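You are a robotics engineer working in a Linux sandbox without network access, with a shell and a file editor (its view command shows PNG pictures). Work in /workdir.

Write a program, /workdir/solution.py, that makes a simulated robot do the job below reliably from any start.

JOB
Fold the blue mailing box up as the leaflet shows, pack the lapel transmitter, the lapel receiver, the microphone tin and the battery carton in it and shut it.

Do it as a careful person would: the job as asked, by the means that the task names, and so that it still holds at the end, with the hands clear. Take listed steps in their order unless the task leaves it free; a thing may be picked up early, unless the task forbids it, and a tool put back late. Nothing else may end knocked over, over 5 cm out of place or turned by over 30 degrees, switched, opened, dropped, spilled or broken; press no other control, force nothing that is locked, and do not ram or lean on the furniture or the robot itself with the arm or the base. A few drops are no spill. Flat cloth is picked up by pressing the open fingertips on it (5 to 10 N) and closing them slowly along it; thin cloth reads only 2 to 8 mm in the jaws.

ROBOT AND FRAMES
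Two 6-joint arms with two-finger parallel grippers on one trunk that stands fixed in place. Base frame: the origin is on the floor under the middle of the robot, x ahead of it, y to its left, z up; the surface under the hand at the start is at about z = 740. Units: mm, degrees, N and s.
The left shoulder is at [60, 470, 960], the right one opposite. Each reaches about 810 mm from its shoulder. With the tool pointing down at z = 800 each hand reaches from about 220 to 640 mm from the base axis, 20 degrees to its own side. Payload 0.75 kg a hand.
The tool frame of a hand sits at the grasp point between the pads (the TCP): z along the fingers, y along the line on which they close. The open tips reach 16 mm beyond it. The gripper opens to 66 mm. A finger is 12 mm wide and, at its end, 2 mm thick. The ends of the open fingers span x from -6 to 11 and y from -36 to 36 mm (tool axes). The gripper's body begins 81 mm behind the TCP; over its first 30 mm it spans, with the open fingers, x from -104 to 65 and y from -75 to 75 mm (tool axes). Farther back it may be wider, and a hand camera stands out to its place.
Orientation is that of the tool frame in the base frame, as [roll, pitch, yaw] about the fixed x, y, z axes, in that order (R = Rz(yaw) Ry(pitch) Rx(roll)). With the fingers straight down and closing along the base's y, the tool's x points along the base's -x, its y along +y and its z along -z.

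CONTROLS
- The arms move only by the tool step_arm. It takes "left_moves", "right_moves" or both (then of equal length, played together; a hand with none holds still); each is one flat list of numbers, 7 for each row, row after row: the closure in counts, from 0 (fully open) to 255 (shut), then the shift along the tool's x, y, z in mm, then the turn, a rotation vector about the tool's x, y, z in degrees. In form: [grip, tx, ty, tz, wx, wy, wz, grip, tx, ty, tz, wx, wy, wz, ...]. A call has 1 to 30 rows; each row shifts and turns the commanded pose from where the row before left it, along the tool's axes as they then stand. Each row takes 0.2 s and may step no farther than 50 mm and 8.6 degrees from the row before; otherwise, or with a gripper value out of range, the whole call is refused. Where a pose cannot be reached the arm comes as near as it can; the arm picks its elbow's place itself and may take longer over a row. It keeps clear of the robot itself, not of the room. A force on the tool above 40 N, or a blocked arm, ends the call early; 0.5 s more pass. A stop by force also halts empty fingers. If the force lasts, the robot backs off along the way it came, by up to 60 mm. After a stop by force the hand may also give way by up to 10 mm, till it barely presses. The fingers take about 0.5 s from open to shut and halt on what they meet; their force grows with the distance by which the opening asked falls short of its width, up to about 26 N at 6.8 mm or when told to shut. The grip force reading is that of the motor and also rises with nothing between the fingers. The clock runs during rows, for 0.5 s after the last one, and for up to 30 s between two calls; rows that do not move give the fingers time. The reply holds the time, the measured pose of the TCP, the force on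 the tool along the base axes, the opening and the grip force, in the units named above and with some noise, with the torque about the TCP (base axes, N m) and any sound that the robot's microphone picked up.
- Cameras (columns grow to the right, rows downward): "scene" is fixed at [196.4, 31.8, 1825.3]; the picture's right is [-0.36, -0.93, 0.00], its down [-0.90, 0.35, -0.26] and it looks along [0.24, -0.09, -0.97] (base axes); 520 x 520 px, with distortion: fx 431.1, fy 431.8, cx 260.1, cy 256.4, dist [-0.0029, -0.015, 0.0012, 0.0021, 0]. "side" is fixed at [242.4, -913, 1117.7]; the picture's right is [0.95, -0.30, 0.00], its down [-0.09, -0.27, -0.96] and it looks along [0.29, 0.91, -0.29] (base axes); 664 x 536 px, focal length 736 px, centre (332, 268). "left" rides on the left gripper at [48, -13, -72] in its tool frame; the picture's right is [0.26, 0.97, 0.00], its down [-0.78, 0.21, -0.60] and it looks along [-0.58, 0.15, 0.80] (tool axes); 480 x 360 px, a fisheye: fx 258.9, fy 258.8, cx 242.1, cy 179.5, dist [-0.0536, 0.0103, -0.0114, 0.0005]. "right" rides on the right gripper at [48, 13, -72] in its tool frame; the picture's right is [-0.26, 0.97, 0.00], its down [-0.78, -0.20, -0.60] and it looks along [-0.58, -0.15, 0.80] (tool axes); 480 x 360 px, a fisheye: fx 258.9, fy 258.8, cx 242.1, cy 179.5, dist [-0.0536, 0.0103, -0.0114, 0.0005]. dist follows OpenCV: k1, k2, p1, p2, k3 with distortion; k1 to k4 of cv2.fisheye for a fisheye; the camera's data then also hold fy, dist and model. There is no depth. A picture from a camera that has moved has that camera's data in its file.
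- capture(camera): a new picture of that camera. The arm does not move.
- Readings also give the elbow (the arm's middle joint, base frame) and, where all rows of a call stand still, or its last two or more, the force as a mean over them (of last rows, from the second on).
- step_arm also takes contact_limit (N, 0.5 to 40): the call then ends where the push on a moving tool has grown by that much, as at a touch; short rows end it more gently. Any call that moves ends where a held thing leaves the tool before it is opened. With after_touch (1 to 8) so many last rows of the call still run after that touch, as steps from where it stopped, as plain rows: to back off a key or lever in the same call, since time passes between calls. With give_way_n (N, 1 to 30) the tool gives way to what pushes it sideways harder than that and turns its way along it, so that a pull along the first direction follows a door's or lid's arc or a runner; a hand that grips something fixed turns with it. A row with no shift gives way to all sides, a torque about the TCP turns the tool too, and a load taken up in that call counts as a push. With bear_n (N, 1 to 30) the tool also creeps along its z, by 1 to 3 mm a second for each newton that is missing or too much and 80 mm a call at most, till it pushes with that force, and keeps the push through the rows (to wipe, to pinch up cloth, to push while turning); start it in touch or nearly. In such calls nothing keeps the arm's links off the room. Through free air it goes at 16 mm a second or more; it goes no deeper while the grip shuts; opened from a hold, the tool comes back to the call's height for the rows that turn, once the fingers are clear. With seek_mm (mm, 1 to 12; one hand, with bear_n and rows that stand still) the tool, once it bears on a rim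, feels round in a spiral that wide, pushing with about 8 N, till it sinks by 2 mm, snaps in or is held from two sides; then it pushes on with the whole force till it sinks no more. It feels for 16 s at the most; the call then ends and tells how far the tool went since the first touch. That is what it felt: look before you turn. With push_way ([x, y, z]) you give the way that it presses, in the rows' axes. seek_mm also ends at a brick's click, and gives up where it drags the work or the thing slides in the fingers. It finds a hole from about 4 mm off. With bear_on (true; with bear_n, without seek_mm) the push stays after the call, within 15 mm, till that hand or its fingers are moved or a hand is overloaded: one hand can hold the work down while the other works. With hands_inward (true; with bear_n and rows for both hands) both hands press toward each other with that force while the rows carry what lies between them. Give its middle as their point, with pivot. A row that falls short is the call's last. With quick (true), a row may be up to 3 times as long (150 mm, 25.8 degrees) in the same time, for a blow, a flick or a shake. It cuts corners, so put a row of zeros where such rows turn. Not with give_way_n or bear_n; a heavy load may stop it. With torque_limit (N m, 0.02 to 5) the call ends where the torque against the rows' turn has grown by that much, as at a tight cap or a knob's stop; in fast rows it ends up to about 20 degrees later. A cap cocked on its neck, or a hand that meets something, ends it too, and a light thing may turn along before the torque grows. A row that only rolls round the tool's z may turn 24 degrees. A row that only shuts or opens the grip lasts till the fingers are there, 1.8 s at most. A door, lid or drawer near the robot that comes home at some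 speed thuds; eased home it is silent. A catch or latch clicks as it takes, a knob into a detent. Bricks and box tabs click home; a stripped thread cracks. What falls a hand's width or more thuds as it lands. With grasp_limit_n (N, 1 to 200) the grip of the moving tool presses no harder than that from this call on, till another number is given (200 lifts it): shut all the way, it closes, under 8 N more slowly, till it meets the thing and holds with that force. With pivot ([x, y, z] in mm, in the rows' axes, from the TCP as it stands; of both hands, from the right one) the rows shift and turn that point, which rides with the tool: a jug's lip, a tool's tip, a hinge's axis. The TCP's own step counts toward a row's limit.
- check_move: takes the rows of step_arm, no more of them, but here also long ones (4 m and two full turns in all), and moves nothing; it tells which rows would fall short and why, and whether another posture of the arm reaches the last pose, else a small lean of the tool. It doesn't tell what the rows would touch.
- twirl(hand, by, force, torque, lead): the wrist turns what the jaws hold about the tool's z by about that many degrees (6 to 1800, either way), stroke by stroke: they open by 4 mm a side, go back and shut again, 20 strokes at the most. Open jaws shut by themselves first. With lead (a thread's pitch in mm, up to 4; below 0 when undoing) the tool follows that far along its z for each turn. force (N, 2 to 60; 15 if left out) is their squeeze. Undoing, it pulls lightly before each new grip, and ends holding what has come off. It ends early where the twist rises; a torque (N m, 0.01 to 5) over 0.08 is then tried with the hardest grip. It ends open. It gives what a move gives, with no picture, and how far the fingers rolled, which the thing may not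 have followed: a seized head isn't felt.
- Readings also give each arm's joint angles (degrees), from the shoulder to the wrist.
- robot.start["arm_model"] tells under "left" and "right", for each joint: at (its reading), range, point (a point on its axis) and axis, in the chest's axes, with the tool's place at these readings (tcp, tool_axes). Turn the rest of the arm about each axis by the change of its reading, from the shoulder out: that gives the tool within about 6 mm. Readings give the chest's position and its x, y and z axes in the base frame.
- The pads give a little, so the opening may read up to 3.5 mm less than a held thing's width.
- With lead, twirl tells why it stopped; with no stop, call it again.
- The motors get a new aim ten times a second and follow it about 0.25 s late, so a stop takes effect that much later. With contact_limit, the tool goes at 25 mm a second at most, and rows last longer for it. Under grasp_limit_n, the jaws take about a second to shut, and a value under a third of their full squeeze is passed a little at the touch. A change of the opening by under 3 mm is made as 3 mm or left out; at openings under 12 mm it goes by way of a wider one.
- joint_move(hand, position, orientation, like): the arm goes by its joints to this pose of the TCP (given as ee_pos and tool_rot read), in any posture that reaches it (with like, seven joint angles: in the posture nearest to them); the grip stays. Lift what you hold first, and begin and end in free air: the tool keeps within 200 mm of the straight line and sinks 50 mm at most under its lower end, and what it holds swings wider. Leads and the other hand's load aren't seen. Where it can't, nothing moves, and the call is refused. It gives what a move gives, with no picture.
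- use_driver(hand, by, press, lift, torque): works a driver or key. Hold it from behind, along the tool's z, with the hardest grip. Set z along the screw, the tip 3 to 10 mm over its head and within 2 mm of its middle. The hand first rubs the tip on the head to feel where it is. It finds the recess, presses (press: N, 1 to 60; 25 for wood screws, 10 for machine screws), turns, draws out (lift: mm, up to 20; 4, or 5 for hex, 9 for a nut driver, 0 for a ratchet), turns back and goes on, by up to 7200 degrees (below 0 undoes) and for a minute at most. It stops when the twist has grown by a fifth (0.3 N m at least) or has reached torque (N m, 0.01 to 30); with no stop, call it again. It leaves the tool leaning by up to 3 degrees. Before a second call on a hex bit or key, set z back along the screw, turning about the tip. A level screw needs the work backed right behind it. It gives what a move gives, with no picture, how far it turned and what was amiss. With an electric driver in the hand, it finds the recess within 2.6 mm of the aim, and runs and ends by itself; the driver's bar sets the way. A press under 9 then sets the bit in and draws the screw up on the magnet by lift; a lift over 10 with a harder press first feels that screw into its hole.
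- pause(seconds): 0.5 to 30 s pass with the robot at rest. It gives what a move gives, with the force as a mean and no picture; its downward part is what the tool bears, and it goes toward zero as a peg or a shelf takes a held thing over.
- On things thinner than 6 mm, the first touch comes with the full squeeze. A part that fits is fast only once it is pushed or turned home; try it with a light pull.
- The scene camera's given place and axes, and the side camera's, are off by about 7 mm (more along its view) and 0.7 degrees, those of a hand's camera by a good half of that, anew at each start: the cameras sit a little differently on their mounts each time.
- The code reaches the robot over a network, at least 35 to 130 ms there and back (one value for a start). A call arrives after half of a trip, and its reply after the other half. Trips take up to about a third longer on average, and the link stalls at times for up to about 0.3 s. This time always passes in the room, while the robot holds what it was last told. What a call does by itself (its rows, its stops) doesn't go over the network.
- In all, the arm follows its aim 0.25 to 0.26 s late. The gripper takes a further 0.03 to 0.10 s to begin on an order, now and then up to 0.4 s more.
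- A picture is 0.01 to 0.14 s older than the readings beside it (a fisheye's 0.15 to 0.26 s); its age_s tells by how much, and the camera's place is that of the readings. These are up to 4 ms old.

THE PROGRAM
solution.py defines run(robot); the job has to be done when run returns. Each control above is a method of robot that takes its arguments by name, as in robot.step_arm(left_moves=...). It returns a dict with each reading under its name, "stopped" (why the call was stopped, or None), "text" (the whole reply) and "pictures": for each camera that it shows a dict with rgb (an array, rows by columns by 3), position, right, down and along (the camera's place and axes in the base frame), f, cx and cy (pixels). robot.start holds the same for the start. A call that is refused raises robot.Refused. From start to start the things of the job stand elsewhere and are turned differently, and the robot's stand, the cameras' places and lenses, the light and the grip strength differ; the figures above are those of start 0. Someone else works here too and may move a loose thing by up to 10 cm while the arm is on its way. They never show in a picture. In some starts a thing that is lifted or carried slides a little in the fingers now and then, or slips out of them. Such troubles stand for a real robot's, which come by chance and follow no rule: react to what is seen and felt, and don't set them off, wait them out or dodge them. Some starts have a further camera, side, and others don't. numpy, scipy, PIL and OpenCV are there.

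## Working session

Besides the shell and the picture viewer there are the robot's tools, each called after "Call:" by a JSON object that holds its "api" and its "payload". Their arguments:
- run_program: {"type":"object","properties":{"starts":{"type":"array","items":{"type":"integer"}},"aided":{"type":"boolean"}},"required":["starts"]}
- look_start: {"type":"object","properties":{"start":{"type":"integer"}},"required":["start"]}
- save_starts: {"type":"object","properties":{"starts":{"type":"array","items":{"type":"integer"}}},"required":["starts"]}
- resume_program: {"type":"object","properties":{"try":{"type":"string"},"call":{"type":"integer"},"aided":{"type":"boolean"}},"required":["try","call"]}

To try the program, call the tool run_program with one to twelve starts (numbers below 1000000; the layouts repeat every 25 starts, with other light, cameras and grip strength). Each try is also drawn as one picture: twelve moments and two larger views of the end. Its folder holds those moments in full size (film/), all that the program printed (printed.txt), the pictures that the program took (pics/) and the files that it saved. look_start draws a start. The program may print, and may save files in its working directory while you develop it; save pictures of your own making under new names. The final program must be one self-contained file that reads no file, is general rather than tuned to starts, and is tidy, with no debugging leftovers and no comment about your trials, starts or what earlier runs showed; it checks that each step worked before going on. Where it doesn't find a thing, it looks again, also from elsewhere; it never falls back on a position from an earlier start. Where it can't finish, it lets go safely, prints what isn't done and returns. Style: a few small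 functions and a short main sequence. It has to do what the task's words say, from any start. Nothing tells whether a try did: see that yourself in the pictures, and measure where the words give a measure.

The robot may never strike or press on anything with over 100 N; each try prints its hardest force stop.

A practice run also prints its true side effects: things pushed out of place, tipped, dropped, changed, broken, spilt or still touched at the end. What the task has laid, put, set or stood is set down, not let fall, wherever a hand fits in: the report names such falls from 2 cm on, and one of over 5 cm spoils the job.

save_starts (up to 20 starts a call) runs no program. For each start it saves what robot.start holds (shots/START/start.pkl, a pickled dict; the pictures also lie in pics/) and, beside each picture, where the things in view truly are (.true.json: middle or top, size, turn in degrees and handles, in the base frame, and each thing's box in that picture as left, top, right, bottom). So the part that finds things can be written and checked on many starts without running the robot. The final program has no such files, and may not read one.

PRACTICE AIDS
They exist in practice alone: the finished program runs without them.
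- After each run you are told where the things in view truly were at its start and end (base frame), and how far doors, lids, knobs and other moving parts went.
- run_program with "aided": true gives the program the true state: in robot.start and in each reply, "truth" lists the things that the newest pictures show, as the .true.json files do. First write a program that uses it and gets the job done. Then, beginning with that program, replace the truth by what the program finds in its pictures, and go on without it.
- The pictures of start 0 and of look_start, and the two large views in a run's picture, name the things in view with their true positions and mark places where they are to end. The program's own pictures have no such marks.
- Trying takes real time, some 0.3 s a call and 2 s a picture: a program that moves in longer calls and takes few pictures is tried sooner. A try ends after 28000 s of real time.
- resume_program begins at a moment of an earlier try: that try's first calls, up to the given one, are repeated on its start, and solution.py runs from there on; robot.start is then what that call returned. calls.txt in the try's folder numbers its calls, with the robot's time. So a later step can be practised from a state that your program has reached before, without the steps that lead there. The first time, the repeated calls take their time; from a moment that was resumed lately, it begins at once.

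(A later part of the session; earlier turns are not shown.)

View /tmp/m0.png

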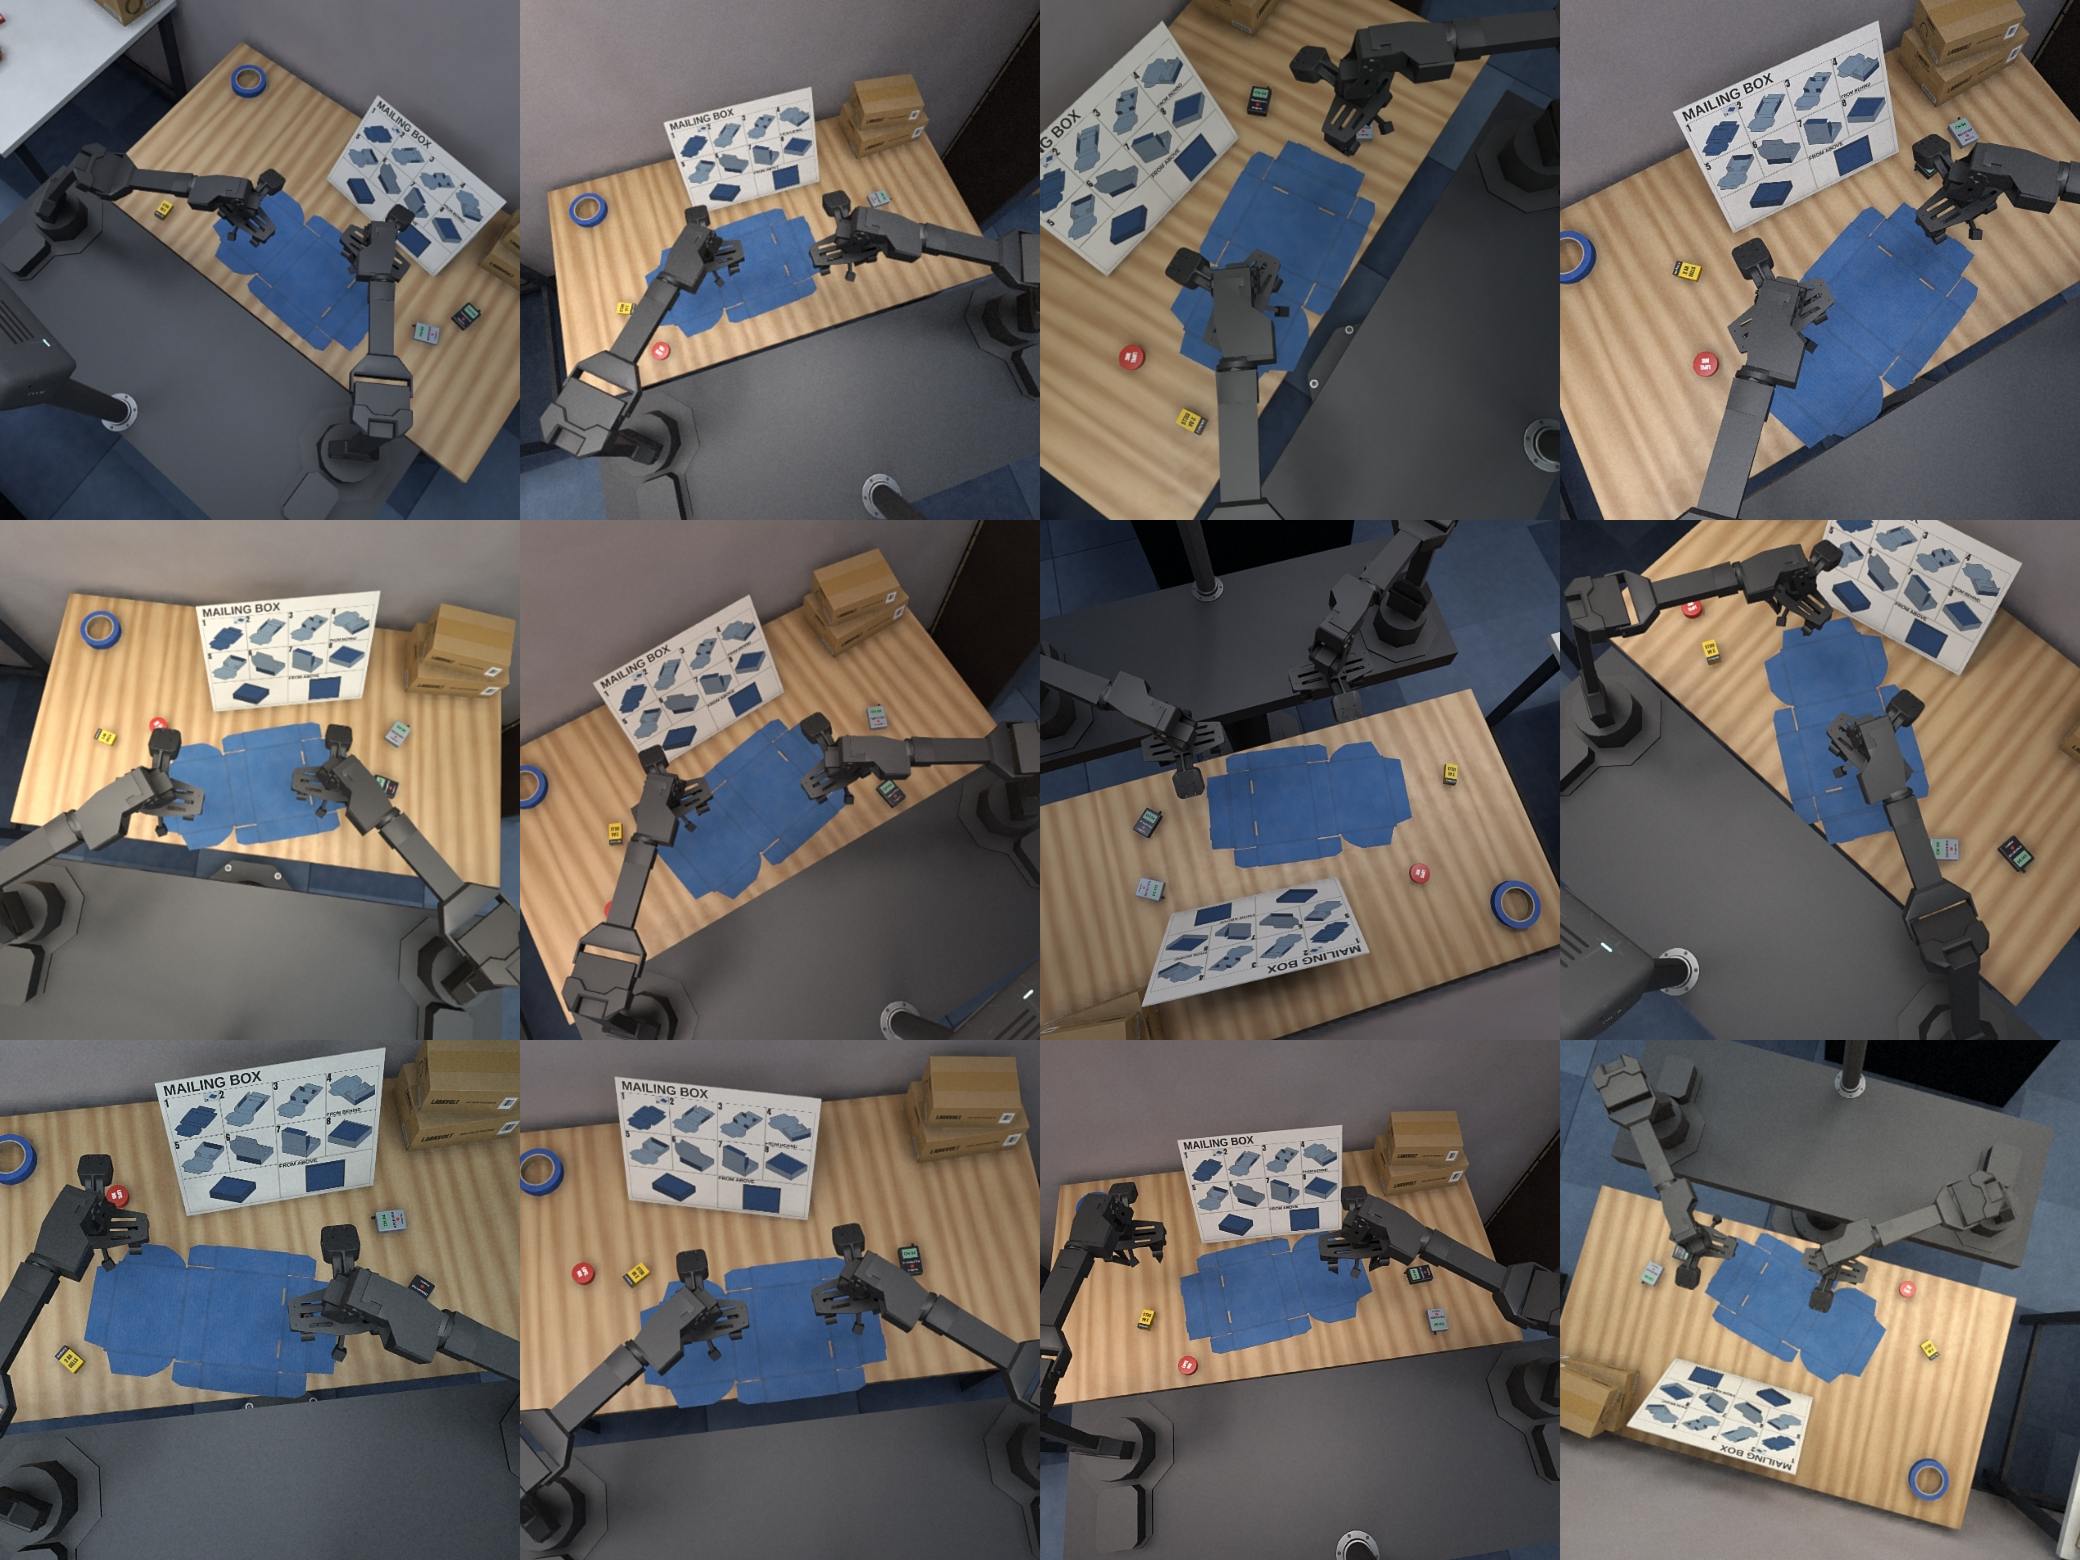

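```bash
cd /workdir; mkdir -p dev; cat > dev/base0.py <<'E'
import numpy as np, cv2, time, pickle
from scipy.spatial.transform import Rotation as Rot
def pose(r,h):
    return np.array(r[h+'_ee_pos'],float), Rot.from_euler('xyz',r[h+'_tool_rot'],degrees=True).as_matrix()
def rows_to(p0,R0,p1,R1,g,n):
    rv=Rot.from_matrix(R0.T@R1).as_rotvec()/n; dR=Rot.from_rotvec(rv).as_matrix()
    out=[];R=R0
    for i in range(n):
        out+= [g]+list(R.T@(p1-p0)/n)+list(np.degrees(rv)); R=R@dR
    return [float(v) for v in out]
def show(r,tag=''):
    print(tag, r['text'].replace('\n',' | '), list(r.get('pictures',{})))
E
cat dev/base0.py > solution.py; cat >> solution.py <<'E'
def run(robot):
    r=robot.start
    print([a for a in dir(robot) if not a.startswith('__')])
    t=time.time()
    cmd={h:pose(r,h) for h in ('left','right')}
    def go(**kw):
        n=1
        for h,(p,R) in kw.items():
            n=max(n,int(np.ceil(np.linalg.norm(p-cmd[h][0])/35)),int(np.ceil(np.degrees(Rot.from_matrix(cmd[h][1].T@R).magnitude())/8)))
        a={h+'_moves':rows_to(*cmd[h],np.array(p,float),R,0,n) for h,(p,R) in kw.items()}
        t=time.time()
        r=robot.step_arm(**a)
        for h,(p,R) in kw.items(): cmd[h]=(np.array(p,float),R)
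        show(r,'%.1f'%(time.time()-t)); print(list(r))
        return r
    D=np.diag([-1.,1,-1])
    r=go(left=(np.array([250,450,950.]),D),right=(np.array([250,-450,950.]),D))
    r=robot.step_arm(left_moves=[0,0,0,0,0,0,0]*3); show(r)
    r=robot.step_arm(left_moves=[0,0,0,0,0,0,0]*3); show(r)
    for c in ('scene','side'):
        t=time.time(); r=robot.capture(camera=c); show(r,'%.1f'%(time.time()-t))
    r=go(left=(np.array([400,60,900.]),D))
    robot.capture(camera='left');robot.capture(camera='side');robot.capture(camera='scene')
    r=go(left=(np.array([560,130,860.]),Rot.from_euler('y',-35,degrees=True).as_matrix()@D))
    robot.capture(camera='left');robot.capture(camera='side')
    r=go(left=(np.array([250,450,950.]),D))
    r=go(right=(np.array([400,-120,850.]),D))
    robot.capture(camera='right');robot.capture(camera='side')
    print(r.get('truth'))
E
```

```text
(no output)
```

Call:
{"api": "run_program", "payload": {"starts": [0], "aided": true}}

```text
start 0: the program ran to its end; ended at 17 s after 16 calls; force stops 0; side effects: none; picture: runs/003_start0/film.png
truly, at the start (base frame, mm): blue mailing box middle [452.0, -38.0, 741.0], turned 27.0 degrees; lapel transmitter middle [674.0, -376.0, 750.0], turned 16.0 degrees; blue mailing box inside top [451.0, -36.0, 743.0], turned 27.0 degrees; lapel receiver middle [312.0, -278.0, 750.0], turned 162.0 degrees; microphone tin middle [365.0, 353.0, 749.0], turned 36.0 degrees; battery carton middle [714.0, 270.0, 748.0], turned -85.0 degrees; blue mailing box lid middle [355.0, 150.0, 741.0], turned to -0.0 degrees (shut 90.0, open 0.0); blue mailing box back wall middle [402.0, 58.0, 741.0], turned to -0.0 degrees (shut 90.0, open 0.0); blue mailing box left lid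 wing middle [249.0, 99.0, 741.0], turned to 0.0 degrees (shut 90.0, open 0.0); blue mailing box left back ear middle [288.0, -1.0, 741.0], turned to 0.0 degrees (shut 90.0, open 0.0); blue mailing box lid flap middle [310.0, 237.0, 741.0], turned to 0.0 degrees (shut 90.0, open 0.0); blue mailing box left side middle [338.0, -97.0, 741.0], turned to 0.0 degrees (shut 90.0, open 0.0); blue mailing box left front ear middle [387.0, -192.0, 741.0], turned to -0.0 degrees (shut 90.0, open 0.0); blue mailing box right lid wing middle [458.0, 207.0, 741.0], turned to 0.0 degrees (shut 90.0, open 0.0); blue mailing box right back ear middle [516.0, 116.0, 741.0], turned to 0.0 degrees (shut 90.0, open 0.0); blue mailing box front wall middle [501.0, -134.0, 741.0], turned to -0.0 degrees (shut 90.0, open 0.0)
truly, at the end (base frame, mm): blue mailing box middle [452.0, -38.0, 741.0], turned 27.0 degrees; lapel transmitter middle [674.0, -376.0, 750.0], turned 16.0 degrees; blue mailing box inside top [451.0, -36.0, 743.0], turned 27.0 degrees; lapel receiver middle [312.0, -278.0, 750.0], turned 162.0 degrees; microphone tin middle [365.0, 353.0, 749.0], turned 36.0 degrees; battery carton middle [714.0, 270.0, 748.0], turned -85.0 degrees; blue mailing box left side middle [338.0, -97.0, 741.0], turned to 0.0 degrees (shut 90.0, open 0.0); blue mailing box left front ear middle [387.0, -192.0, 741.0], turned to -0.0 degrees (shut 90.0, open 0.0); blue mailing box front wall middle [501.0, -134.0, 741.0], turned to -0.0 degrees (shut 90.0, open 0.0); blue mailing box wall top middle [515.0, -161.0, 741.0], turned to -0.0 degrees (shut 90.0, open 0.0); blue mailing box inner wall middle [528.0, -187.0, 741.0], turned to -0.0 degrees (shut 90.0, open 0.0); blue mailing box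 left back ear middle [288.0, -1.0, 741.0], turned to 0.0 degrees (shut 90.0, open 0.0); blue mailing box back wall middle [402.0, 58.0, 741.0], turned to -0.0 degrees (shut 90.0, open 0.0); blue mailing box right side middle [565.0, 21.0, 741.0], turned to 0.0 degrees (shut 90.0, open 0.0); blue mailing box right front ear middle [615.0, -75.0, 741.0], turned to -0.0 degrees (shut 90.0, open 0.0); blue mailing box left lid wing middle [249.0, 99.0, 741.0], turned to 0.0 degrees (shut 90.0, open 0.0)
truly, parts that move: blue mailing box lid turns from 90 (shut) to 0 (open) degrees: -0 at the start, -0 to -0 on the way, -0 at the end; blue mailing box back wall turns from 90 (shut) to 0 (open) degrees: -0 at the start, -0 to -0 on the way, -0 at the end; blue mailing box left lid wing turns from 90 (shut) to 0 (open) degrees: 0 at the start, 0 to 0 on the way, 0 at the end; blue mailing box left back ear turns from 90 (shut) to 0 (open) degrees: 0 at the start, 0 to 0 on the way, 0 at the end; blue mailing box lid flap turns from 90 (shut) to 0 (open) degrees: 0 at the start, 0 to 0 on the way, 0 at the end; blue mailing box left side turns from 90 (shut) to 0 (open) degrees: 0 at the start, 0 to 0 on the way, 0 at the end; blue mailing box left front ear turns from 90 (shut) to 0 (open) degrees: -0 at the start, -0 to -0 on the way, -0 at the end; blue mailing box right lid wing turns from 90 (shut) to 0 (open) degrees: 0 at the start, 0 to 0 on the way, 0 at the end
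': [312.0, -278.0, 750.0], 'size': [46.0, 71.0, 20.0], 'yaw': 162.0, 'tilt': 0, 'foot_top_z': [740.0, 760.0]}, {'name': 'microphone tin', 'centre': [365.0, 353.0, 749.0], 'size': [49.0, 49.0, 19.0], 'yaw': 36.0, 'tilt': 0, 'foot_top_z': [740.0, 759.0]}, {'name': 'battery carton', 'centre': [714.0, 270.0, 748.0], 'size': [31.0, 54.0, 17.0], 'yaw': -85.0, 'tilt': 0, 'foot_top_z': [740.0, 757.0]}, {'name': 'blue mailing box left side', 'centre': [338.0, -97.0, 741.0], 'moves': 'turns', 'axis': [-0.46, 0.89, 0.0], 'pivot': [361.0, -84.0, 741.0], 'now': 0.0, 'shut_open': [90.0, 0.0]}, {'name': 'blue mailing box left front ear', 'centre': [387.0, -192.0, 741.0], 'handles': [[407.0, -208.0, 741.0]], 'moves': 'turns', 'axis': [-0.89, -0.46, 0.0], 'pivot': [373.0, -166.0, 741.0], 'now': -0.0, 'shut_open': [90.0, 0.0]}, {'name': 'blue mailing box front wall', 'centre': [501.0, -134.0, 741.0], 'moves': 'turns', 'axis': [-0.89, -0.46, 0.0], 'pivot': [489.0, -110.0, 741.0], 'now': -0.0, 'shut_open': [90.0, 0.0]}, {'name': 'blue mailing box wall top', 'centre': [515.0, -161.0, 741.0], 'moves': 'turns', 'axis': [-0.89, -0.46, 0.0], 'pivot': [513.0, -158.0, 741.0], 'now': -0.0, 'shut_open': [90.0, 0.0]}, {'name': 'blue mailing box inner wall', 'centre': [528.0, -187.0, 741.0], 'handles': [[537.0, -203.0, 741.0]], 'moves': 'turns', 'axis': [-0.89, -0.46, 0.0], 'pivot': [516.0, -164.0, 741.0], 'now': -0.0, 'shut_open': [90.0, 0.0]}, {'name': 'blue mailing box left back ear', 'centre': [288.0, -1.0, 741.0], 'handles': [[287.0, 24.0, 741.0]], 'moves': 'turns', 'axis': [0.89, 0.46, 0.0], 'pivot': [301.0, -27.0, 741.0], 'now': 0.0, 'shut_open': [90.0, 0.0]}, {'name': 'blue mailing box back wall', 'centre': [402.0, 58.0, 741.0], 'moves': 'turns', 'axis': [0.89, 0.46, 0.0], 'pivot': [414.0, 35.0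, 741.0], 'now': -0.0, 'shut_open': [90.0, 0.0]}, {'name': 'blue mailing box right side', 'centre': [565.0, 21.0, 741.0], 'moves': 'turns', 'axis': [0.46, -0.89, 0.0], 'pivot': [542.0, 9.0, 741.0], 'now': 0.0, 'shut_open': [90.0, 0.0]}, {'name': 'blue mailing box right front ear', 'centre': [615.0, -75.0, 741.0], 'handles': [[621.0, -97.0, 741.0]], 'moves': 'turns', 'axis': [-0.89, -0.46, 0.0], 'pivot': [602.0, -48.0, 741.0], 'now': -0.0, 'shut_open': [90.0, 0.0]}, {'name': 'blue mailing box left lid wing', 'centre': [249.0, 99.0, 741.0], 'handles': [[228.0, 102.0, 741.0]], 'moves': 'turns', 'axis': [-0.46, 0.89, 0.0], 'pivot': [268.0, 105.0, 741.0], 'now': 0.0, 'shut_open': [90.0, 0.0]}]
```

```bash
cd /workdir/runs/003_start0; ls . pics film; cat calls.txt | cut -c1-200; cut -c1-900 printed.txt | head -12
```

```text
.:
calls.txt
film
film.png
pics
printed.txt
solution.py

film:
00_0s.png
01_0s.png
02_5s.png
03_5s.png
04_5s.png
05_5s.png
06_9s.png
07_9s.png
08_14s.png
09_14s.png
10_17s.png
11_17s.png

pics:
000_left.json
000_left.png
000_right.json
000_right.png
000_scene.json
000_scene.png
000_side.json
000_side.png
005_scene.json
005_scene.png
006_side.json
006_side.png
008_left.json
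008_left.png
009_side.json
009_side.png
010_scene.json
010_scene.png
012_left.json
012_left.png
013_side.json
013_side.png
017_right.json
017_right.png
018_side.json
018_side.png
1 2.8 s step_arm
2 4.0 s step_arm
3 5.2 s step_arm
4 5.3 s capture
5 5.5 s capture
6 8.7 s step_arm
7 8.8 s capture
8 8.9 s capture
9 9.0 s capture
10 10.8 s step_arm
11 10.9 s capture
12 11.1 s capture
13 14.3 s step_arm
14 17.1 s step_arm
15 17.2 s capture
16 17.3 s capture
['Refused', '_answer', '_n', 'start']
0.8 clock: 2.8 | left_ee_pos: [251.1, 447.6, 951.2] | left_tool_rot: [-179.2, -0.1, -179.9] | left_contact_force: [4.5, -1.2, 1.6] | left_torque: [0.08, 0.07, 0.06] | left_width: 66.1 | left_grip_force: 0.1 | left_joint angles: [5.8, -28.3, 0.0, 138.1, 0.9, 70.3, 5.6] | left_elbow: [-28.9, 479.1, 1252.0] | right_ee_pos: [250.2, -444.6, 951.3] | right_tool_rot: [179.2, 0.0, 179.8] | right_contact_force: [5.0, 1.8, 1.7] | right_torque: [-0.05, 0.09, -0.1] | right_width: 66.1 | right_grip_force: 0.0 | right_joint angles: [6.7, -28.5, 0.0, 138.2, 0.9, 70.3, 6.6] | right_elbow: [-30.1, -481.2, 1252.1] | left joints allow a turn about the tool's z of: [180.0, -170.0] | right joints allow a turn about the tool's z of: [170.0, -180.0] | chest position: [0.0, -0.0, 959.9] | chest axes: [[1.0, 0.0, 0.0], [0.0, 1.0, 0.0], [0.0, 0.0, 1.0]] []
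['stopped', 'text', 'clock', 'left_ee_pos', 'left_tool_rot', 'left_contact_force', 'left_torque', 'left_width', 'left_grip_force', 'left_joint angles', 'left_elbow', 'right_ee_pos', 'right_tool_rot', 'right_contact_force', 'right_torque', 'right_width', 'right_grip_force', 'right_joint angles', 'right_elbow', "left joints allow a turn about the tool's z of", "right joints allow a turn about the tool's z of", 'chest position', 'chest axes', 'truth', 'pictures']
 clock: 4.0 | left_ee_pos: [250.8, 447.6, 951.2] | left_tool_rot: [-179.2, -0.1, -179.9] | left_contact_force: [4.8, -2.0, 0.8] | left_mean force: [4.91, -1.72, 1.04] | left_torque: [0.06, 0.11, 0.14] | left_width: 66.1 | left_grip_force: 0.0 | left_joint angles: [5.8, -28.4, 0.0, 138.2, 0.9, 70.3, 5.5] | left_elbow: [-30.0, 478.9, 1252.1] | right_ee_pos: [249.7, -444.6, 951.0] | right_tool_rot: [179.1, -0.1, 179.8] | right_contact_force: [5.3, 1.5, 1.7] | right_mean force: [5.31, 1.89, 2.12] | right_torque: [-0.07, 0.12, -0.1] | right_width: 66.1 | right_grip_force: 0.0 | right_joint angles: [6.7, -28.5, 0.0, 138.3, 0.9, 70.3, 6.5] | right_elbow: [-30.1, -481.2, 1252.1] | left joints allow a turn about the tool's z of: [180.0, -170.0] | chest position: [0.0, -0.0, 959.9] | chest axes: [[1.0, 0.0, 0.0], [0.0, 1.0, 0.0], [0.0, 0.0, 1.0]] []
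 clock: 5.2 | left_ee_pos: [250.7, 447.6, 951.1] | left_tool_rot: [-179.1, -0.1, -179.9] | left_contact_force: [4.7, -1.6, 1.0] | left_mean force: [4.71, -1.8, 0.75] | left_torque: [0.06, 0.03, 0.1] | left_width: 66.1 | left_grip_force: 0.0 | left_joint angles: [5.8, -28.4, 0.0, 138.2, 0.9, 70.3, 5.5] | left_elbow: [-30.0, 478.9, 1252.1] | right_ee_pos: [249.8, -444.7, 950.8] | right_tool_rot: [179.1, -0.1, 179.8] | right_contact_force: [3.5, 2.0, 1.5] | right_mean force: [4.91, 1.8, 1.9] | right_torque: [-0.08, 0.09, -0.07] | right_width: 66.1 | right_grip_force: 0.1 | right_joint angles: [6.7, -28.5, 0.0, 138.3, 0.9, 70.3, 6.5] | right_elbow: [-30.1, -481.2, 1252.1] | left joints allow a turn about the tool's z of: [180.0, -170.0] | chest position: [0.0, -0.0, 959.9] | chest axes: [[1.0, 0.0, 0.0], [0.0, 1.0, 0.0], [0.0, 0.0, 1.0]] []
0.6 taken ['scene']
0.4 taken ['side']
0.8 clock: 8.7 | left_ee_pos: [400.1, 63.4, 900.7] | left_tool_rot: [-180.0, -0.2, 179.7] | left_contact_force: [-6.9, 9.2, -1.4] | left_torque: [-0.05, 0.02, -0.1] | left_width: 66.1 | left_grip_force: 0.1 | left_joint angles: [50.0, 39.2, 0.0, 61.3, 0.2, 79.7, 49.7] | left_elbow: [210.9, 289.0, 1155.0] | right_ee_pos: [249.4, -444.8, 950.5] | right_tool_rot: [179.1, -0.1, 179.8] | right_contact_force: [4.4, 2.0, 0.9] | right_torque: [-0.03, 0.08, -0.08] | right_width: 66.1 | right_grip_force: 0.1 | right_joint angles: [6.7, -28.6, 0.0, 138.4, 0.9, 70.3, 6.5] | right_elbow: [-31.0, -481.1, 1251.9] | left joints allow a turn about the tool's z of: [220.0, -120.0] | chest position: [0.0, -0.0, 959.9] | chest axes: [[1.0, 0.0, 0.0], [0.0, 1.0, 0.0], [0.0, 0.0, 1.0]] []
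['stopped', 'text', 'clock', 'left_ee_pos', 'left_tool_rot', 'left_contact_force', 'left_torque', 'left_width', 'left_grip_force', 'left_joint angles', 'left_elbow', 'right_ee_pos', 'right_tool_rot', 'right_contact_force', 'right_torque', 'right_width', 'right_grip_force', 'right_joint angles', 'right_elbow', "left joints allow a turn about the tool's z of", 'chest position', 'chest axes', 'truth', 'pictures']
0.5 clock: 10.8 | left_ee_pos: [559.7, 131.0, 865.1] | left_tool_rot: [-179.2, 34.6, -179.5] | left_contact_force: [2.2, -0.6, 2.8] | left_torque: [0.08, 0.08, -0.01] | left_width: 66.1 | left_grip_force: 0.0 | left_joint angles: [41.1, 40.1, 0.0, 73.8, -32.3, 43.2, 60.7] | left_elbow: [240.1, 313.0, 1151.1] | right_ee_pos: [249.1, -444.8, 950.4] | right_tool_rot: [179.1, -0.1, 179.8] | right_contact_force: [3.6, 1.8, 1.6] | right_torque: [-0.05, 0.08, -0.07] | right_width: 66.1 | right_grip_force: 0.2 | right_joint angles: [6.6, -28.6, 0.0, 138.4, 0.9, 70.3, 6.5] | right_elbow: [-31.0, -481.1, 1251.9] | left joints allow a turn about the tool's z of: [230.0, -110.0] | chest position: [0.0, -0.0, 959.9] | chest axes: [[1.0, 0.0, 0.0], [0.0, 1.0, 0.0], [0.0, 0.0, 1.0]] []
['stopped', 'text', 'clock', 'left_ee_pos', 'left_tool_rot', 'left_contact_force', 'left_torque', 'left_width', 'left_grip_force', 'left_joint angles', 'left_elbow', 'right_ee_pos', 'right_tool_rot', 'right_contact_force', 'right_torque', 'right_width', 'right_grip_force', 'right_joint angles', 'right_elbow', "left joints allow a turn about the tool's z of", 'chest position', 'chest axes', 'truth', 'pictures']
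0.8 clock: 14.3 | left_ee_pos: [249.6, 444.5, 949.2] | left_tool_rot: [-178.9, 0.4, -179.9] | left_contact_force: [5.2, -1.3, 0.8] | left_torque: [0.05, -0.05, 0.06] | left_width: 66.1 | left_grip_force: 0.1 | left_joint angles: [6.6, -28.8, 0.0, 138.8, 1.1, 69.6, 6.3] | left_elbow: [-32.0, 480.9, 1251.9] | right_ee_pos: [248.8, -444.8, 950.2] | right_tool_rot: [179.1, -0.2, 179.8] | right_contact_force: [3.2, 1.9, 0.0] | right_torque: [-0.07, 0.1, -0.06] | right_width: 66.1 | right_grip_force: 0.1 | right_joint angles: [6.6, -28.6, 0.0, 138.5, 1.0, 70.2, 6.5] | right_elbow: [-31.0, -481.1, 1251.9] | left joints allow a turn about the tool's z of: [180.0, -170.0] | chest position: [0.0, -0.0, 959.9] | chest axes: [[1.0, 0.0, 0.0], [0.0, 1.0, 0.0], [0.0, 0.0, 1.0]] []
```

```bash
cd /workdir; cat > dev/mont.py <<'E'
import sys
from PIL import Image, ImageDraw
def mont(files,out,cols=2,scale=1.0):
    ims=[Image.open(f).convert('RGB') for f in files]
    ims=[i.resize((int(i.width*scale),int(i.height*scale)),Image.LANCZOS) for i in ims]
    w=max(i.width for i in ims);h=max(i.height for i in ims)
    M=Image.new('RGB',(w*cols,h*((len(ims)+cols-1)//cols)))
    for k,i in enumerate(ims):
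        ImageDraw.Draw(i).text((2,2),files[k].split('/')[-1],fill=(255,255,0)); M.paste(i,((k%cols)*w,(k//cols)*h))
    M.save(out)
if __name__=='__main__':
    mont(sys.argv[3:],'/tmp/m.png',int(sys.argv[1]),float(sys.argv[2]))
E
P=runs/003_start0/pics; python3 dev/mont.py 3 1 $P/005_scene.png $P/008_left.png $P/009_side.png $P/012_left.png $P/017_right.png $P/018_side.png
```

```text
(no output)
```

View /tmp/m.png

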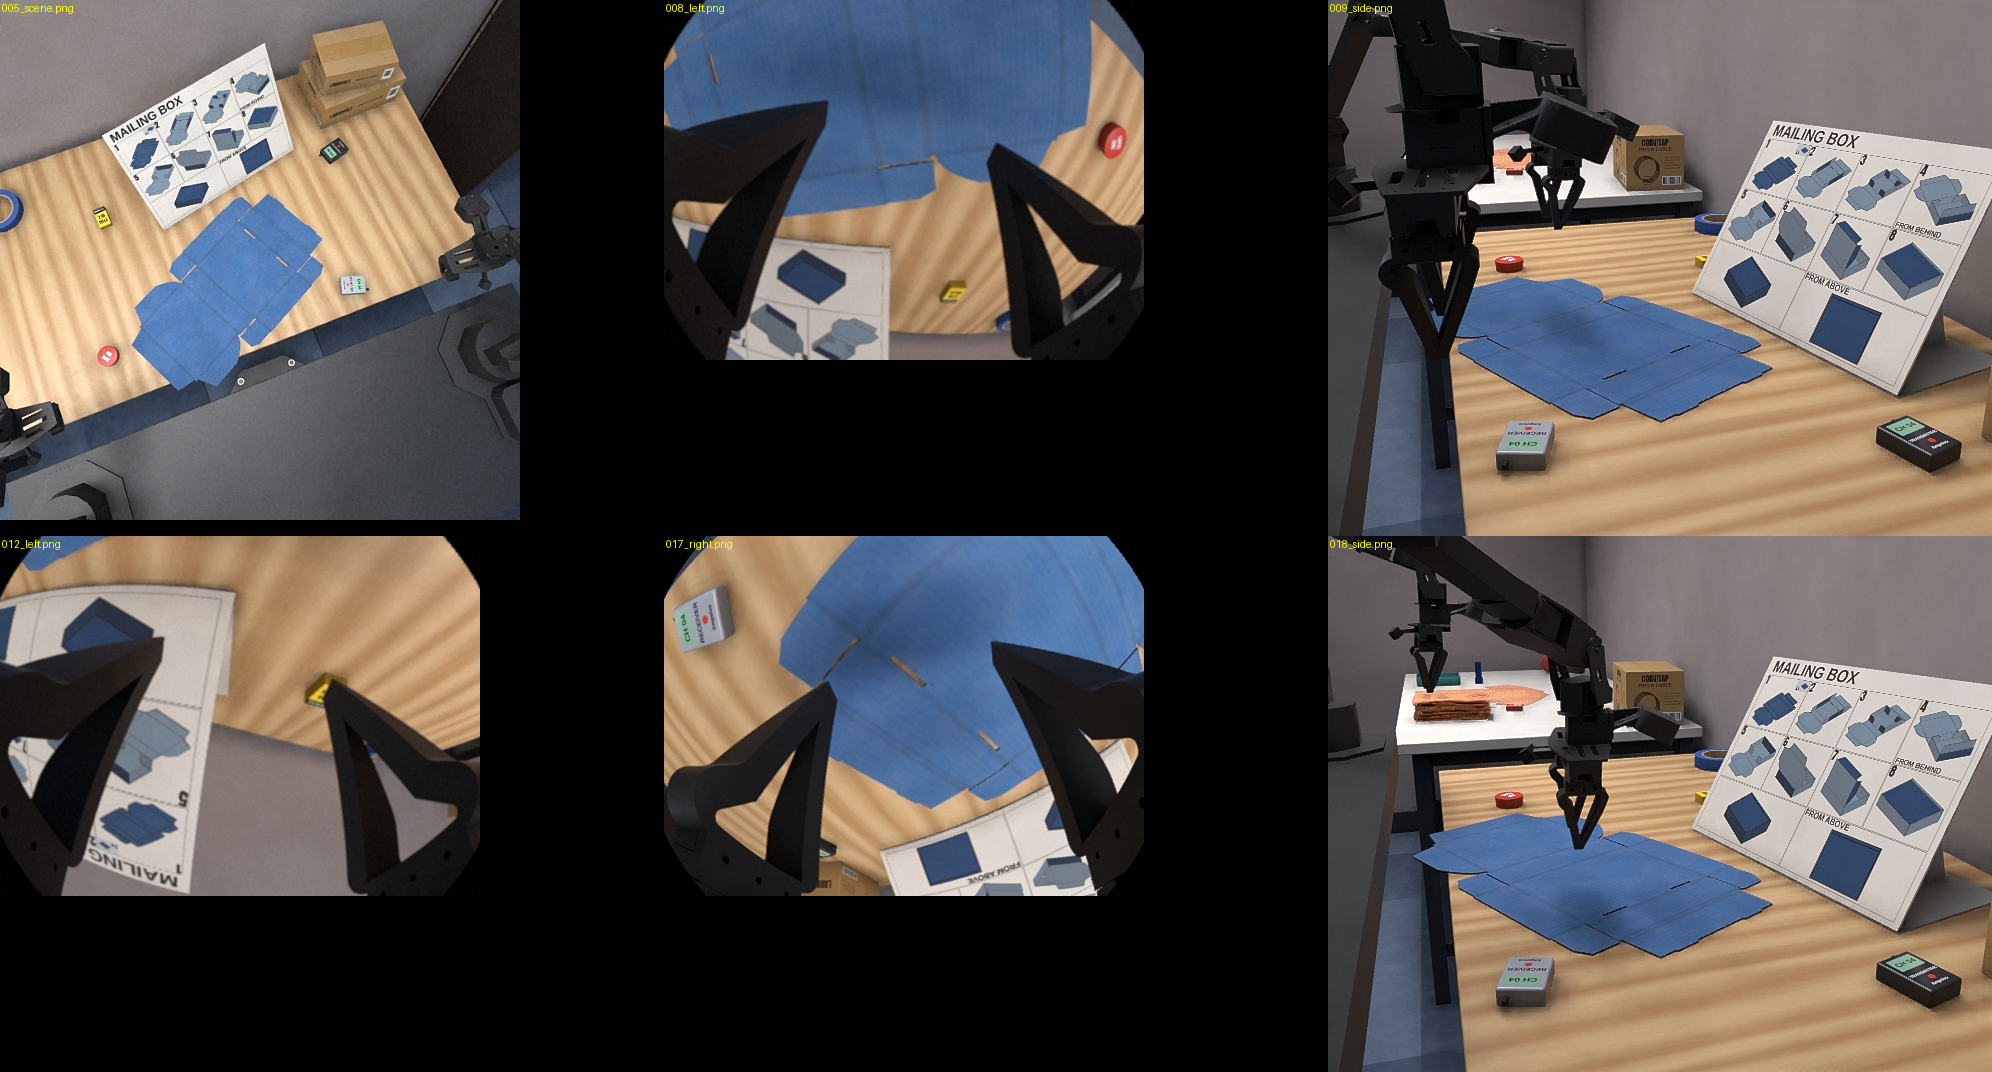

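```bash
cd /workdir; cat > dev/cam0.py <<'E'
import numpy as np, cv2, json
from PIL import Image
def load(path):
    d=json.load(open(path.replace('.png','.json'))); d['rgb']=np.array(Image.open(path).convert('RGB')); return d
def campose(p):
    R=np.array([p['right'],p['down'],p['along']],float).T
    u,_,vt=np.linalg.svd(R); T=np.eye(4); T[:3,:3]=u@vt; T[:3,3]=p['position']; return T
def project(p,X,T=None):
    T=campose(p) if T is None else T
    c=(np.asarray(X,float)-T[:3,3])@T[:3,:3]
    d=p.get('dist'); fy=p.get('fy',p['f'])
    if p.get('model')=='fisheye':
        r=np.hypot(c[...,0],c[...,1])+1e-9; t=np.arctan2(r,c[...,2]); t2=t*t
        s=t*(1+t2*(d[0]+t2*(d[1]+t2*(d[2]+t2*d[3]))))/r
        x,y=c[...,0]*s,c[...,1]*s
    else:
        x,y=c[...,0]/c[...,2],c[...,1]/c[...,2]
        if d is not None:
            r2=x*x+y*y; k=1+r2*(d[0]+r2*(d[1]+r2*d[4]))
            x,y=x*k+2*d[2]*x*y+d[3]*(r2+2*x*x), y*k+d[2]*(r2+2*y*y)+2*d[3]*x*y
    return np.stack([p['f']*x+p['cx'],fy*y+p['cy']],-1)
def rect(p,B,x0,x1,y0,y1,s,z=743,T=None):
    xs=np.arange(x0,x1,1/s); ys=np.arange(y0,y1,1/s)
    Y,X=np.meshgrid(ys,xs)
    a=np.radians(B[2]); P=np.stack([B[0]+np.cos(a)*X-np.sin(a)*Y,B[1]+np.sin(a)*X+np.cos(a)*Y,X*0+z],-1)
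    uv=project(p,P,T).astype(np.float32)
    return cv2.remap(p['rgb'],uv[...,0],uv[...,1],cv2.INTER_CUBIC)
E
cat > /tmp/a.py <<'E'
import sys; sys.path.insert(0,'dev')
from cam0 import *
p=load('runs/003_start0/pics/005_scene.png')
im=rect(p,(452,-38,27),-180,180,-220,360,3)
for x in range(-150,151,50): cv2.line(im,(0,(x+180)*3),(20,(x+180)*3),(255,0,0)); cv2.putText(im,str(x),(22,(x+180)*3),0,.5,(255,0,0))
for y in range(-200,351,50): cv2.line(im,((y+220)*3,0),((y+220)*3,20),(255,0,0)); cv2.putText(im,str(y),((y+220)*3,35),0,.5,(255,0,0))
Image.fromarray(im).save('/tmp/m.png')
E
python3 /tmp/a.py
```

```text
(no output)
```

View /tmp/m.png

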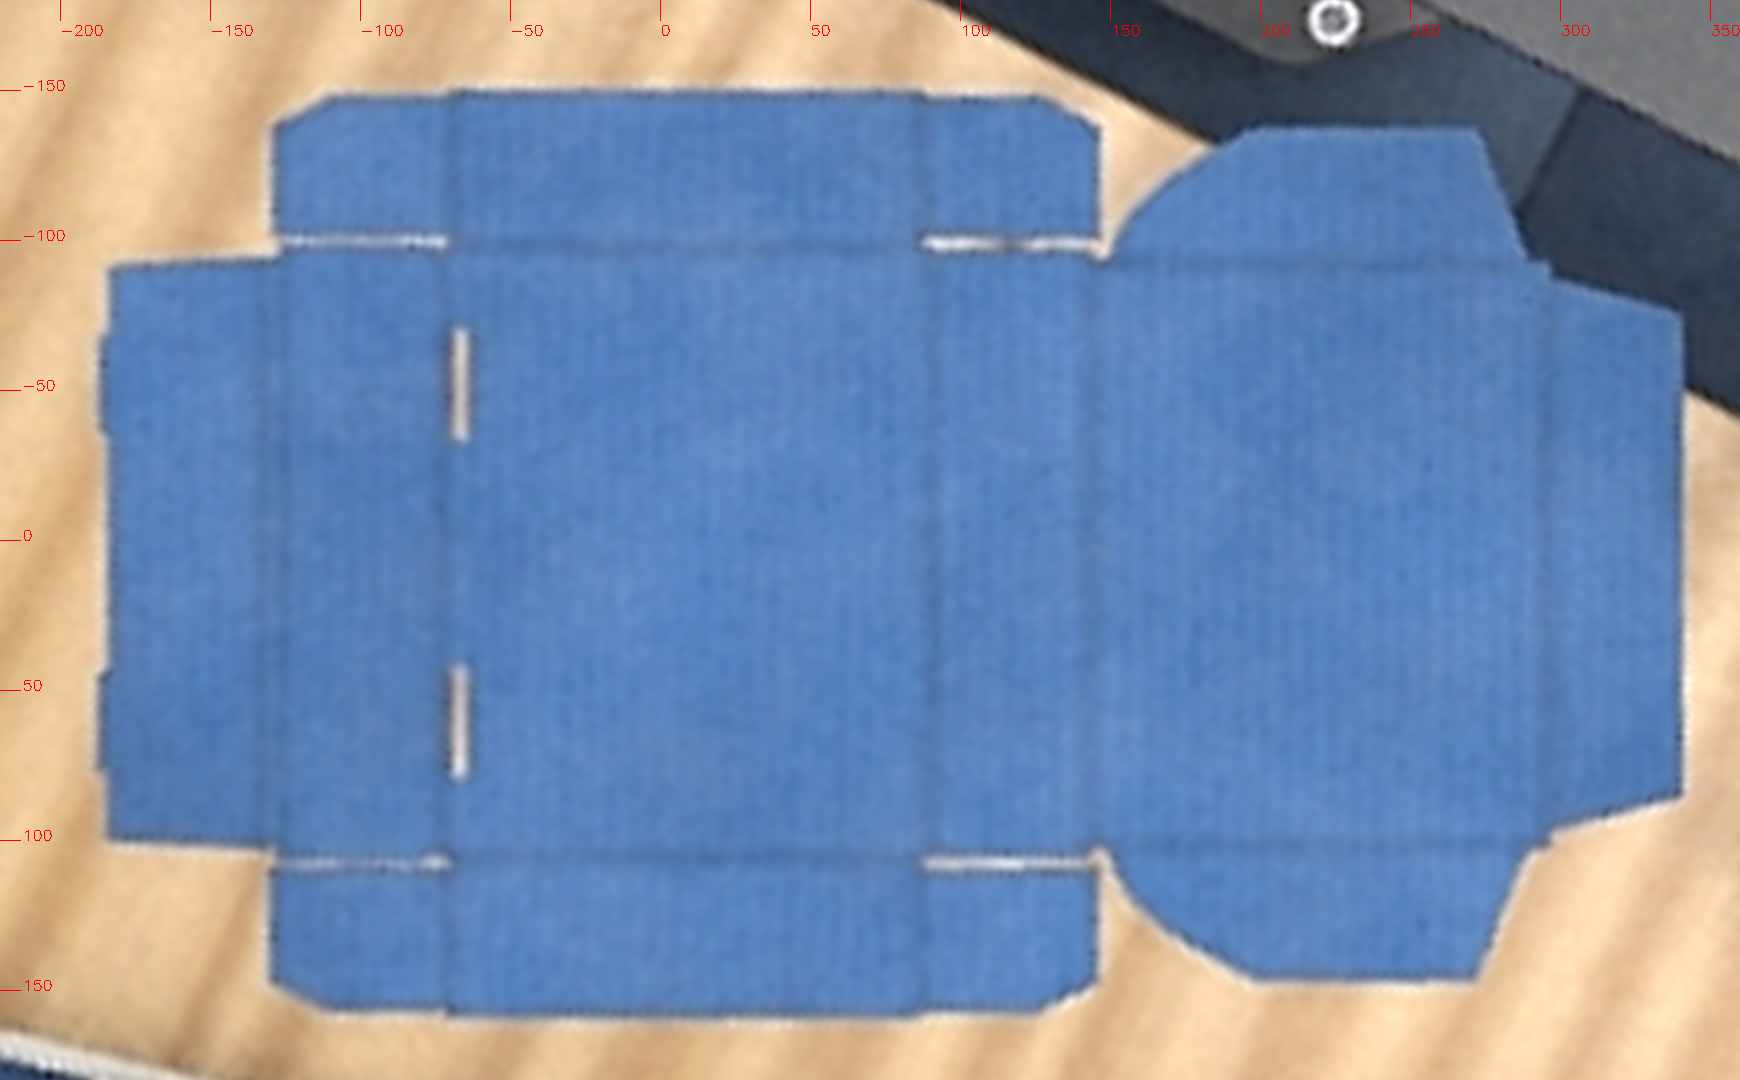

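```bash
cd /workdir; cat > dev/p0_core.py <<'E'
import numpy as np
import cv2
from scipy.optimize import least_squares
from scipy.spatial.transform import Rotation

TABLE = 740.0
HANDS = ('left', 'right')
SIDE = {'left': 1, 'right': -1}
UP = np.array([0.0, 0.0, 1.0])


# ---------------------------------------------------------------- geometry

def unit(v):
    v = np.asarray(v, float)
    return v / np.linalg.norm(v)


def rot(axis, degrees):
    return Rotation.from_rotvec(unit(axis) * np.radians(degrees)).as_matrix()


def frame(position=(0, 0, 0), axes=None):
    T = np.eye(4)
    T[:3, 3] = position
    if axes is not None:
        T[:3, :3] = axes
    return T


def inverse(T):
    return frame(-T[:3, :3].T @ T[:3, 3], T[:3, :3].T)


def apply(T, points):
    return np.asarray(points, float) @ T[:3, :3].T + T[:3, 3]


def turn_about(point, axis, degrees):
    R = rot(axis, degrees)
    return frame(point - R @ np.asarray(point, float), R)


def twist(v):
    """The frame of a shift (mm) and a rotation vector (degrees)."""
    return frame(v[:3], Rotation.from_rotvec(np.radians(v[3:6])).as_matrix())


def untwist(T):
    return np.r_[T[:3, 3], np.degrees(Rotation.from_matrix(T[:3, :3]).as_rotvec())]


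def blend(A, B, share):
    return A @ twist(untwist(inverse(A) @ B) * share)


def flat_pose(x, y, yaw):
    return frame((x, y, TABLE), rot(UP, yaw))


def yaw_of(T):
    return np.degrees(np.arctan2(T[1, 0], T[0, 0]))


def wrap(degrees):
    return (degrees + 180) % 360 - 180


def tool_axes(heading, slope, roll=0.0):
    """Fingers pointing towards a compass heading and down by a slope; at roll 0
    they close level, with the camera below and the bracket above them."""
    level = np.array([[0, 0, 1.0], [0, 1, 0], [-1, 0, 0]])
    return rot(UP, heading) @ rot((0, 1, 0), slope) @ level @ rot(UP, roll)


# ---------------------------------------------------------------- cameras

def camera_pose(pic):
    u, _, vt = np.linalg.svd(np.array([pic['right'], pic['down'], pic['along']], float).T)
    return frame(pic['position'], u @ vt)


def project(pic, camera, points):
    c = apply(inverse(camera), points)
    d = pic.get('dist')
    if pic.get('model') == 'fisheye':
        r = np.hypot(c[..., 0], c[..., 1]) + 1e-9
        t = np.minimum(np.arctan2(r, c[..., 2]), 1.35)
        q = t * t
        s = t * (1 + q * (d[0] + q * (d[1] + q * (d[2] + q * d[3])))) / r
        x, y = c[..., 0] * s, c[..., 1] * s
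    else:
        z = np.maximum(c[..., 2], 1.0)
        x, y = c[..., 0] / z, c[..., 1] / z
        if d is not None:
            q = np.minimum(x * x + y * y, 1.5)
            k = 1 + q * (d[0] + q * (d[1] + q * d[4]))
            x, y = (x * k + 2 * d[2] * x * y + d[3] * (q + 2 * x * x),
                    y * k + d[2] * (q + 2 * y * y) + 2 * d[3] * x * y)
    return np.stack([pic['f'] * x + pic['cx'], pic.get('fy', pic['f']) * y + pic['cy']], -1)


def rays(pic, camera, pixels):
    K = np.array([[pic['f'], 0, pic['cx']], [0, pic.get('fy', pic['f']), pic['cy']], [0, 0, 1.0]])
    px = np.asarray(pixels, float).reshape(-1, 1, 2)
    d = np.array(pic.get('dist') or [0.0] * 5, float)
    undo = cv2.fisheye.undistortPoints if pic.get('model') == 'fisheye' else cv2.undistortPoints
    xy = undo(px, K, d).reshape(-1, 2)
    v = np.c_[xy, np.ones(len(xy))] @ camera[:3, :3].T
    return v / np.linalg.norm(v, axis=1, keepdims=True)


def on_plane(pic, camera, pixels, z):
    v = rays(pic, camera, pixels)
    return camera[:3, 3] + v * ((z - camera[2, 3]) / v[:, 2:3])


# ---------------------------------------------------------------- kinematics

LIMITS = np.array([[-175, 175], [-104, 70], [2, 178], [-175, 175], [-105, 126], [-175, 175]], float)
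UPPER_ARM, FOREARM, WRIST_TO_TCP = np.hypot(300, 60), 300.0, 199.7
ELBOW_SET = np.degrees(np.arctan2(60, 300))


def links(hand, q):
    """Frames of the six joints and of the tool, at these joint readings."""
    s = SIDE[hand]
    steps = (((60, 470 * s, 960), UP, -s * q[0]), ((0, 0, 0), (0, 1, 0), q[1]),
             ((60, 0, 300), (0, 1, 0), q[2] - 90), ((200, 0, 0), (1, 0, 0), -s * q[3]),
             ((100, 0, 0), (0, 1, 0), q[4]), ((WRIST_TO_TCP, 0, 0), (1, 0, 0), -s * q[5]))
    T, out = np.eye(4), []
    for shift, axis, angle in steps:
        T = T @ frame(shift, rot(axis, angle))
        out.append(T)
    return out + [T @ frame(axes=tool_axes(0, 0))]
E
cat > /tmp/a.py <<'E'
exec(open('dev/p0_core.py').read())
import pickle
np.set_printoptions(precision=3,suppress=True)
for s in (0,5):
  d=pickle.load(open(f'shots/{s}/start.pkl','rb'))
  for h in HANDS:
    q=np.delete(d[h+'_joint angles'],2); L=links(h,q); print(h,q,L[-1][:3,3],d[h+'_ee_pos'],L[2][:3,3],d[h+'_elbow'],Rotation.from_matrix(L[-1][:3,:3]).as_euler('xyz',degrees=True),d[h+'_tool_rot'])
L=links('left',[41.1, 40.1, 73.8, -32.3, 43.2, 60.7]);print(L[-1][:3,3],Rotation.from_matrix(L[-1][:3,:3]).as_euler('xyz',degrees=True),'[559.7, 131.0, 865.1] [-179.2, 34.6, -179.5]')
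E
python3 /tmp/a.py
```

```text
left [52.6 20.2 71.4  0.  89.6 52.3] [ 336.72   108.065 1012.797] [336.5, 108.4, 1012.9] [ 157.119  342.974 1220.83 ] [157.1, 343.0, 1221.0] [179.05   -0.734 179.706] [179.0, -0.7, 179.7]
right [51.4 13.6 76.4 -0.1 91.2 51.1] [ 325.22  -138.323 1037.824] [324.5, -138.8, 1037.7] [ 140.393 -369.293 1237.48 ] [140.1, -370.0, 1238.0] [-179.003   -0.676 -179.707] [-179.0, -0.7, -179.8]
left [50.5  9.2 79.1  0.1 92.9 50.2] [ 315.994  158.908 1055.792] [315.6, 159.1, 1055.5] [ 128.183  387.288 1246.548] [128.1, 388.0, 1247.0] [179.142  -0.845 179.702] [179.1, -0.9, 179.7]
right [44.6 23.2 75.4  0.  82.8 44.3] [ 391.148 -143.444  967.603] [390.8, -143.6, 967.5] [ 183.416 -348.295 1212.104] [182.9, -347.9, 1212.0] [-179.022   -1.002 -179.709] [-179.1, -1.0, -179.8]
[559.922 130.827 864.665] [-179.282   34.472 -179.579] [559.7, 131.0, 865.1] [-179.2, 34.6, -179.5]
```

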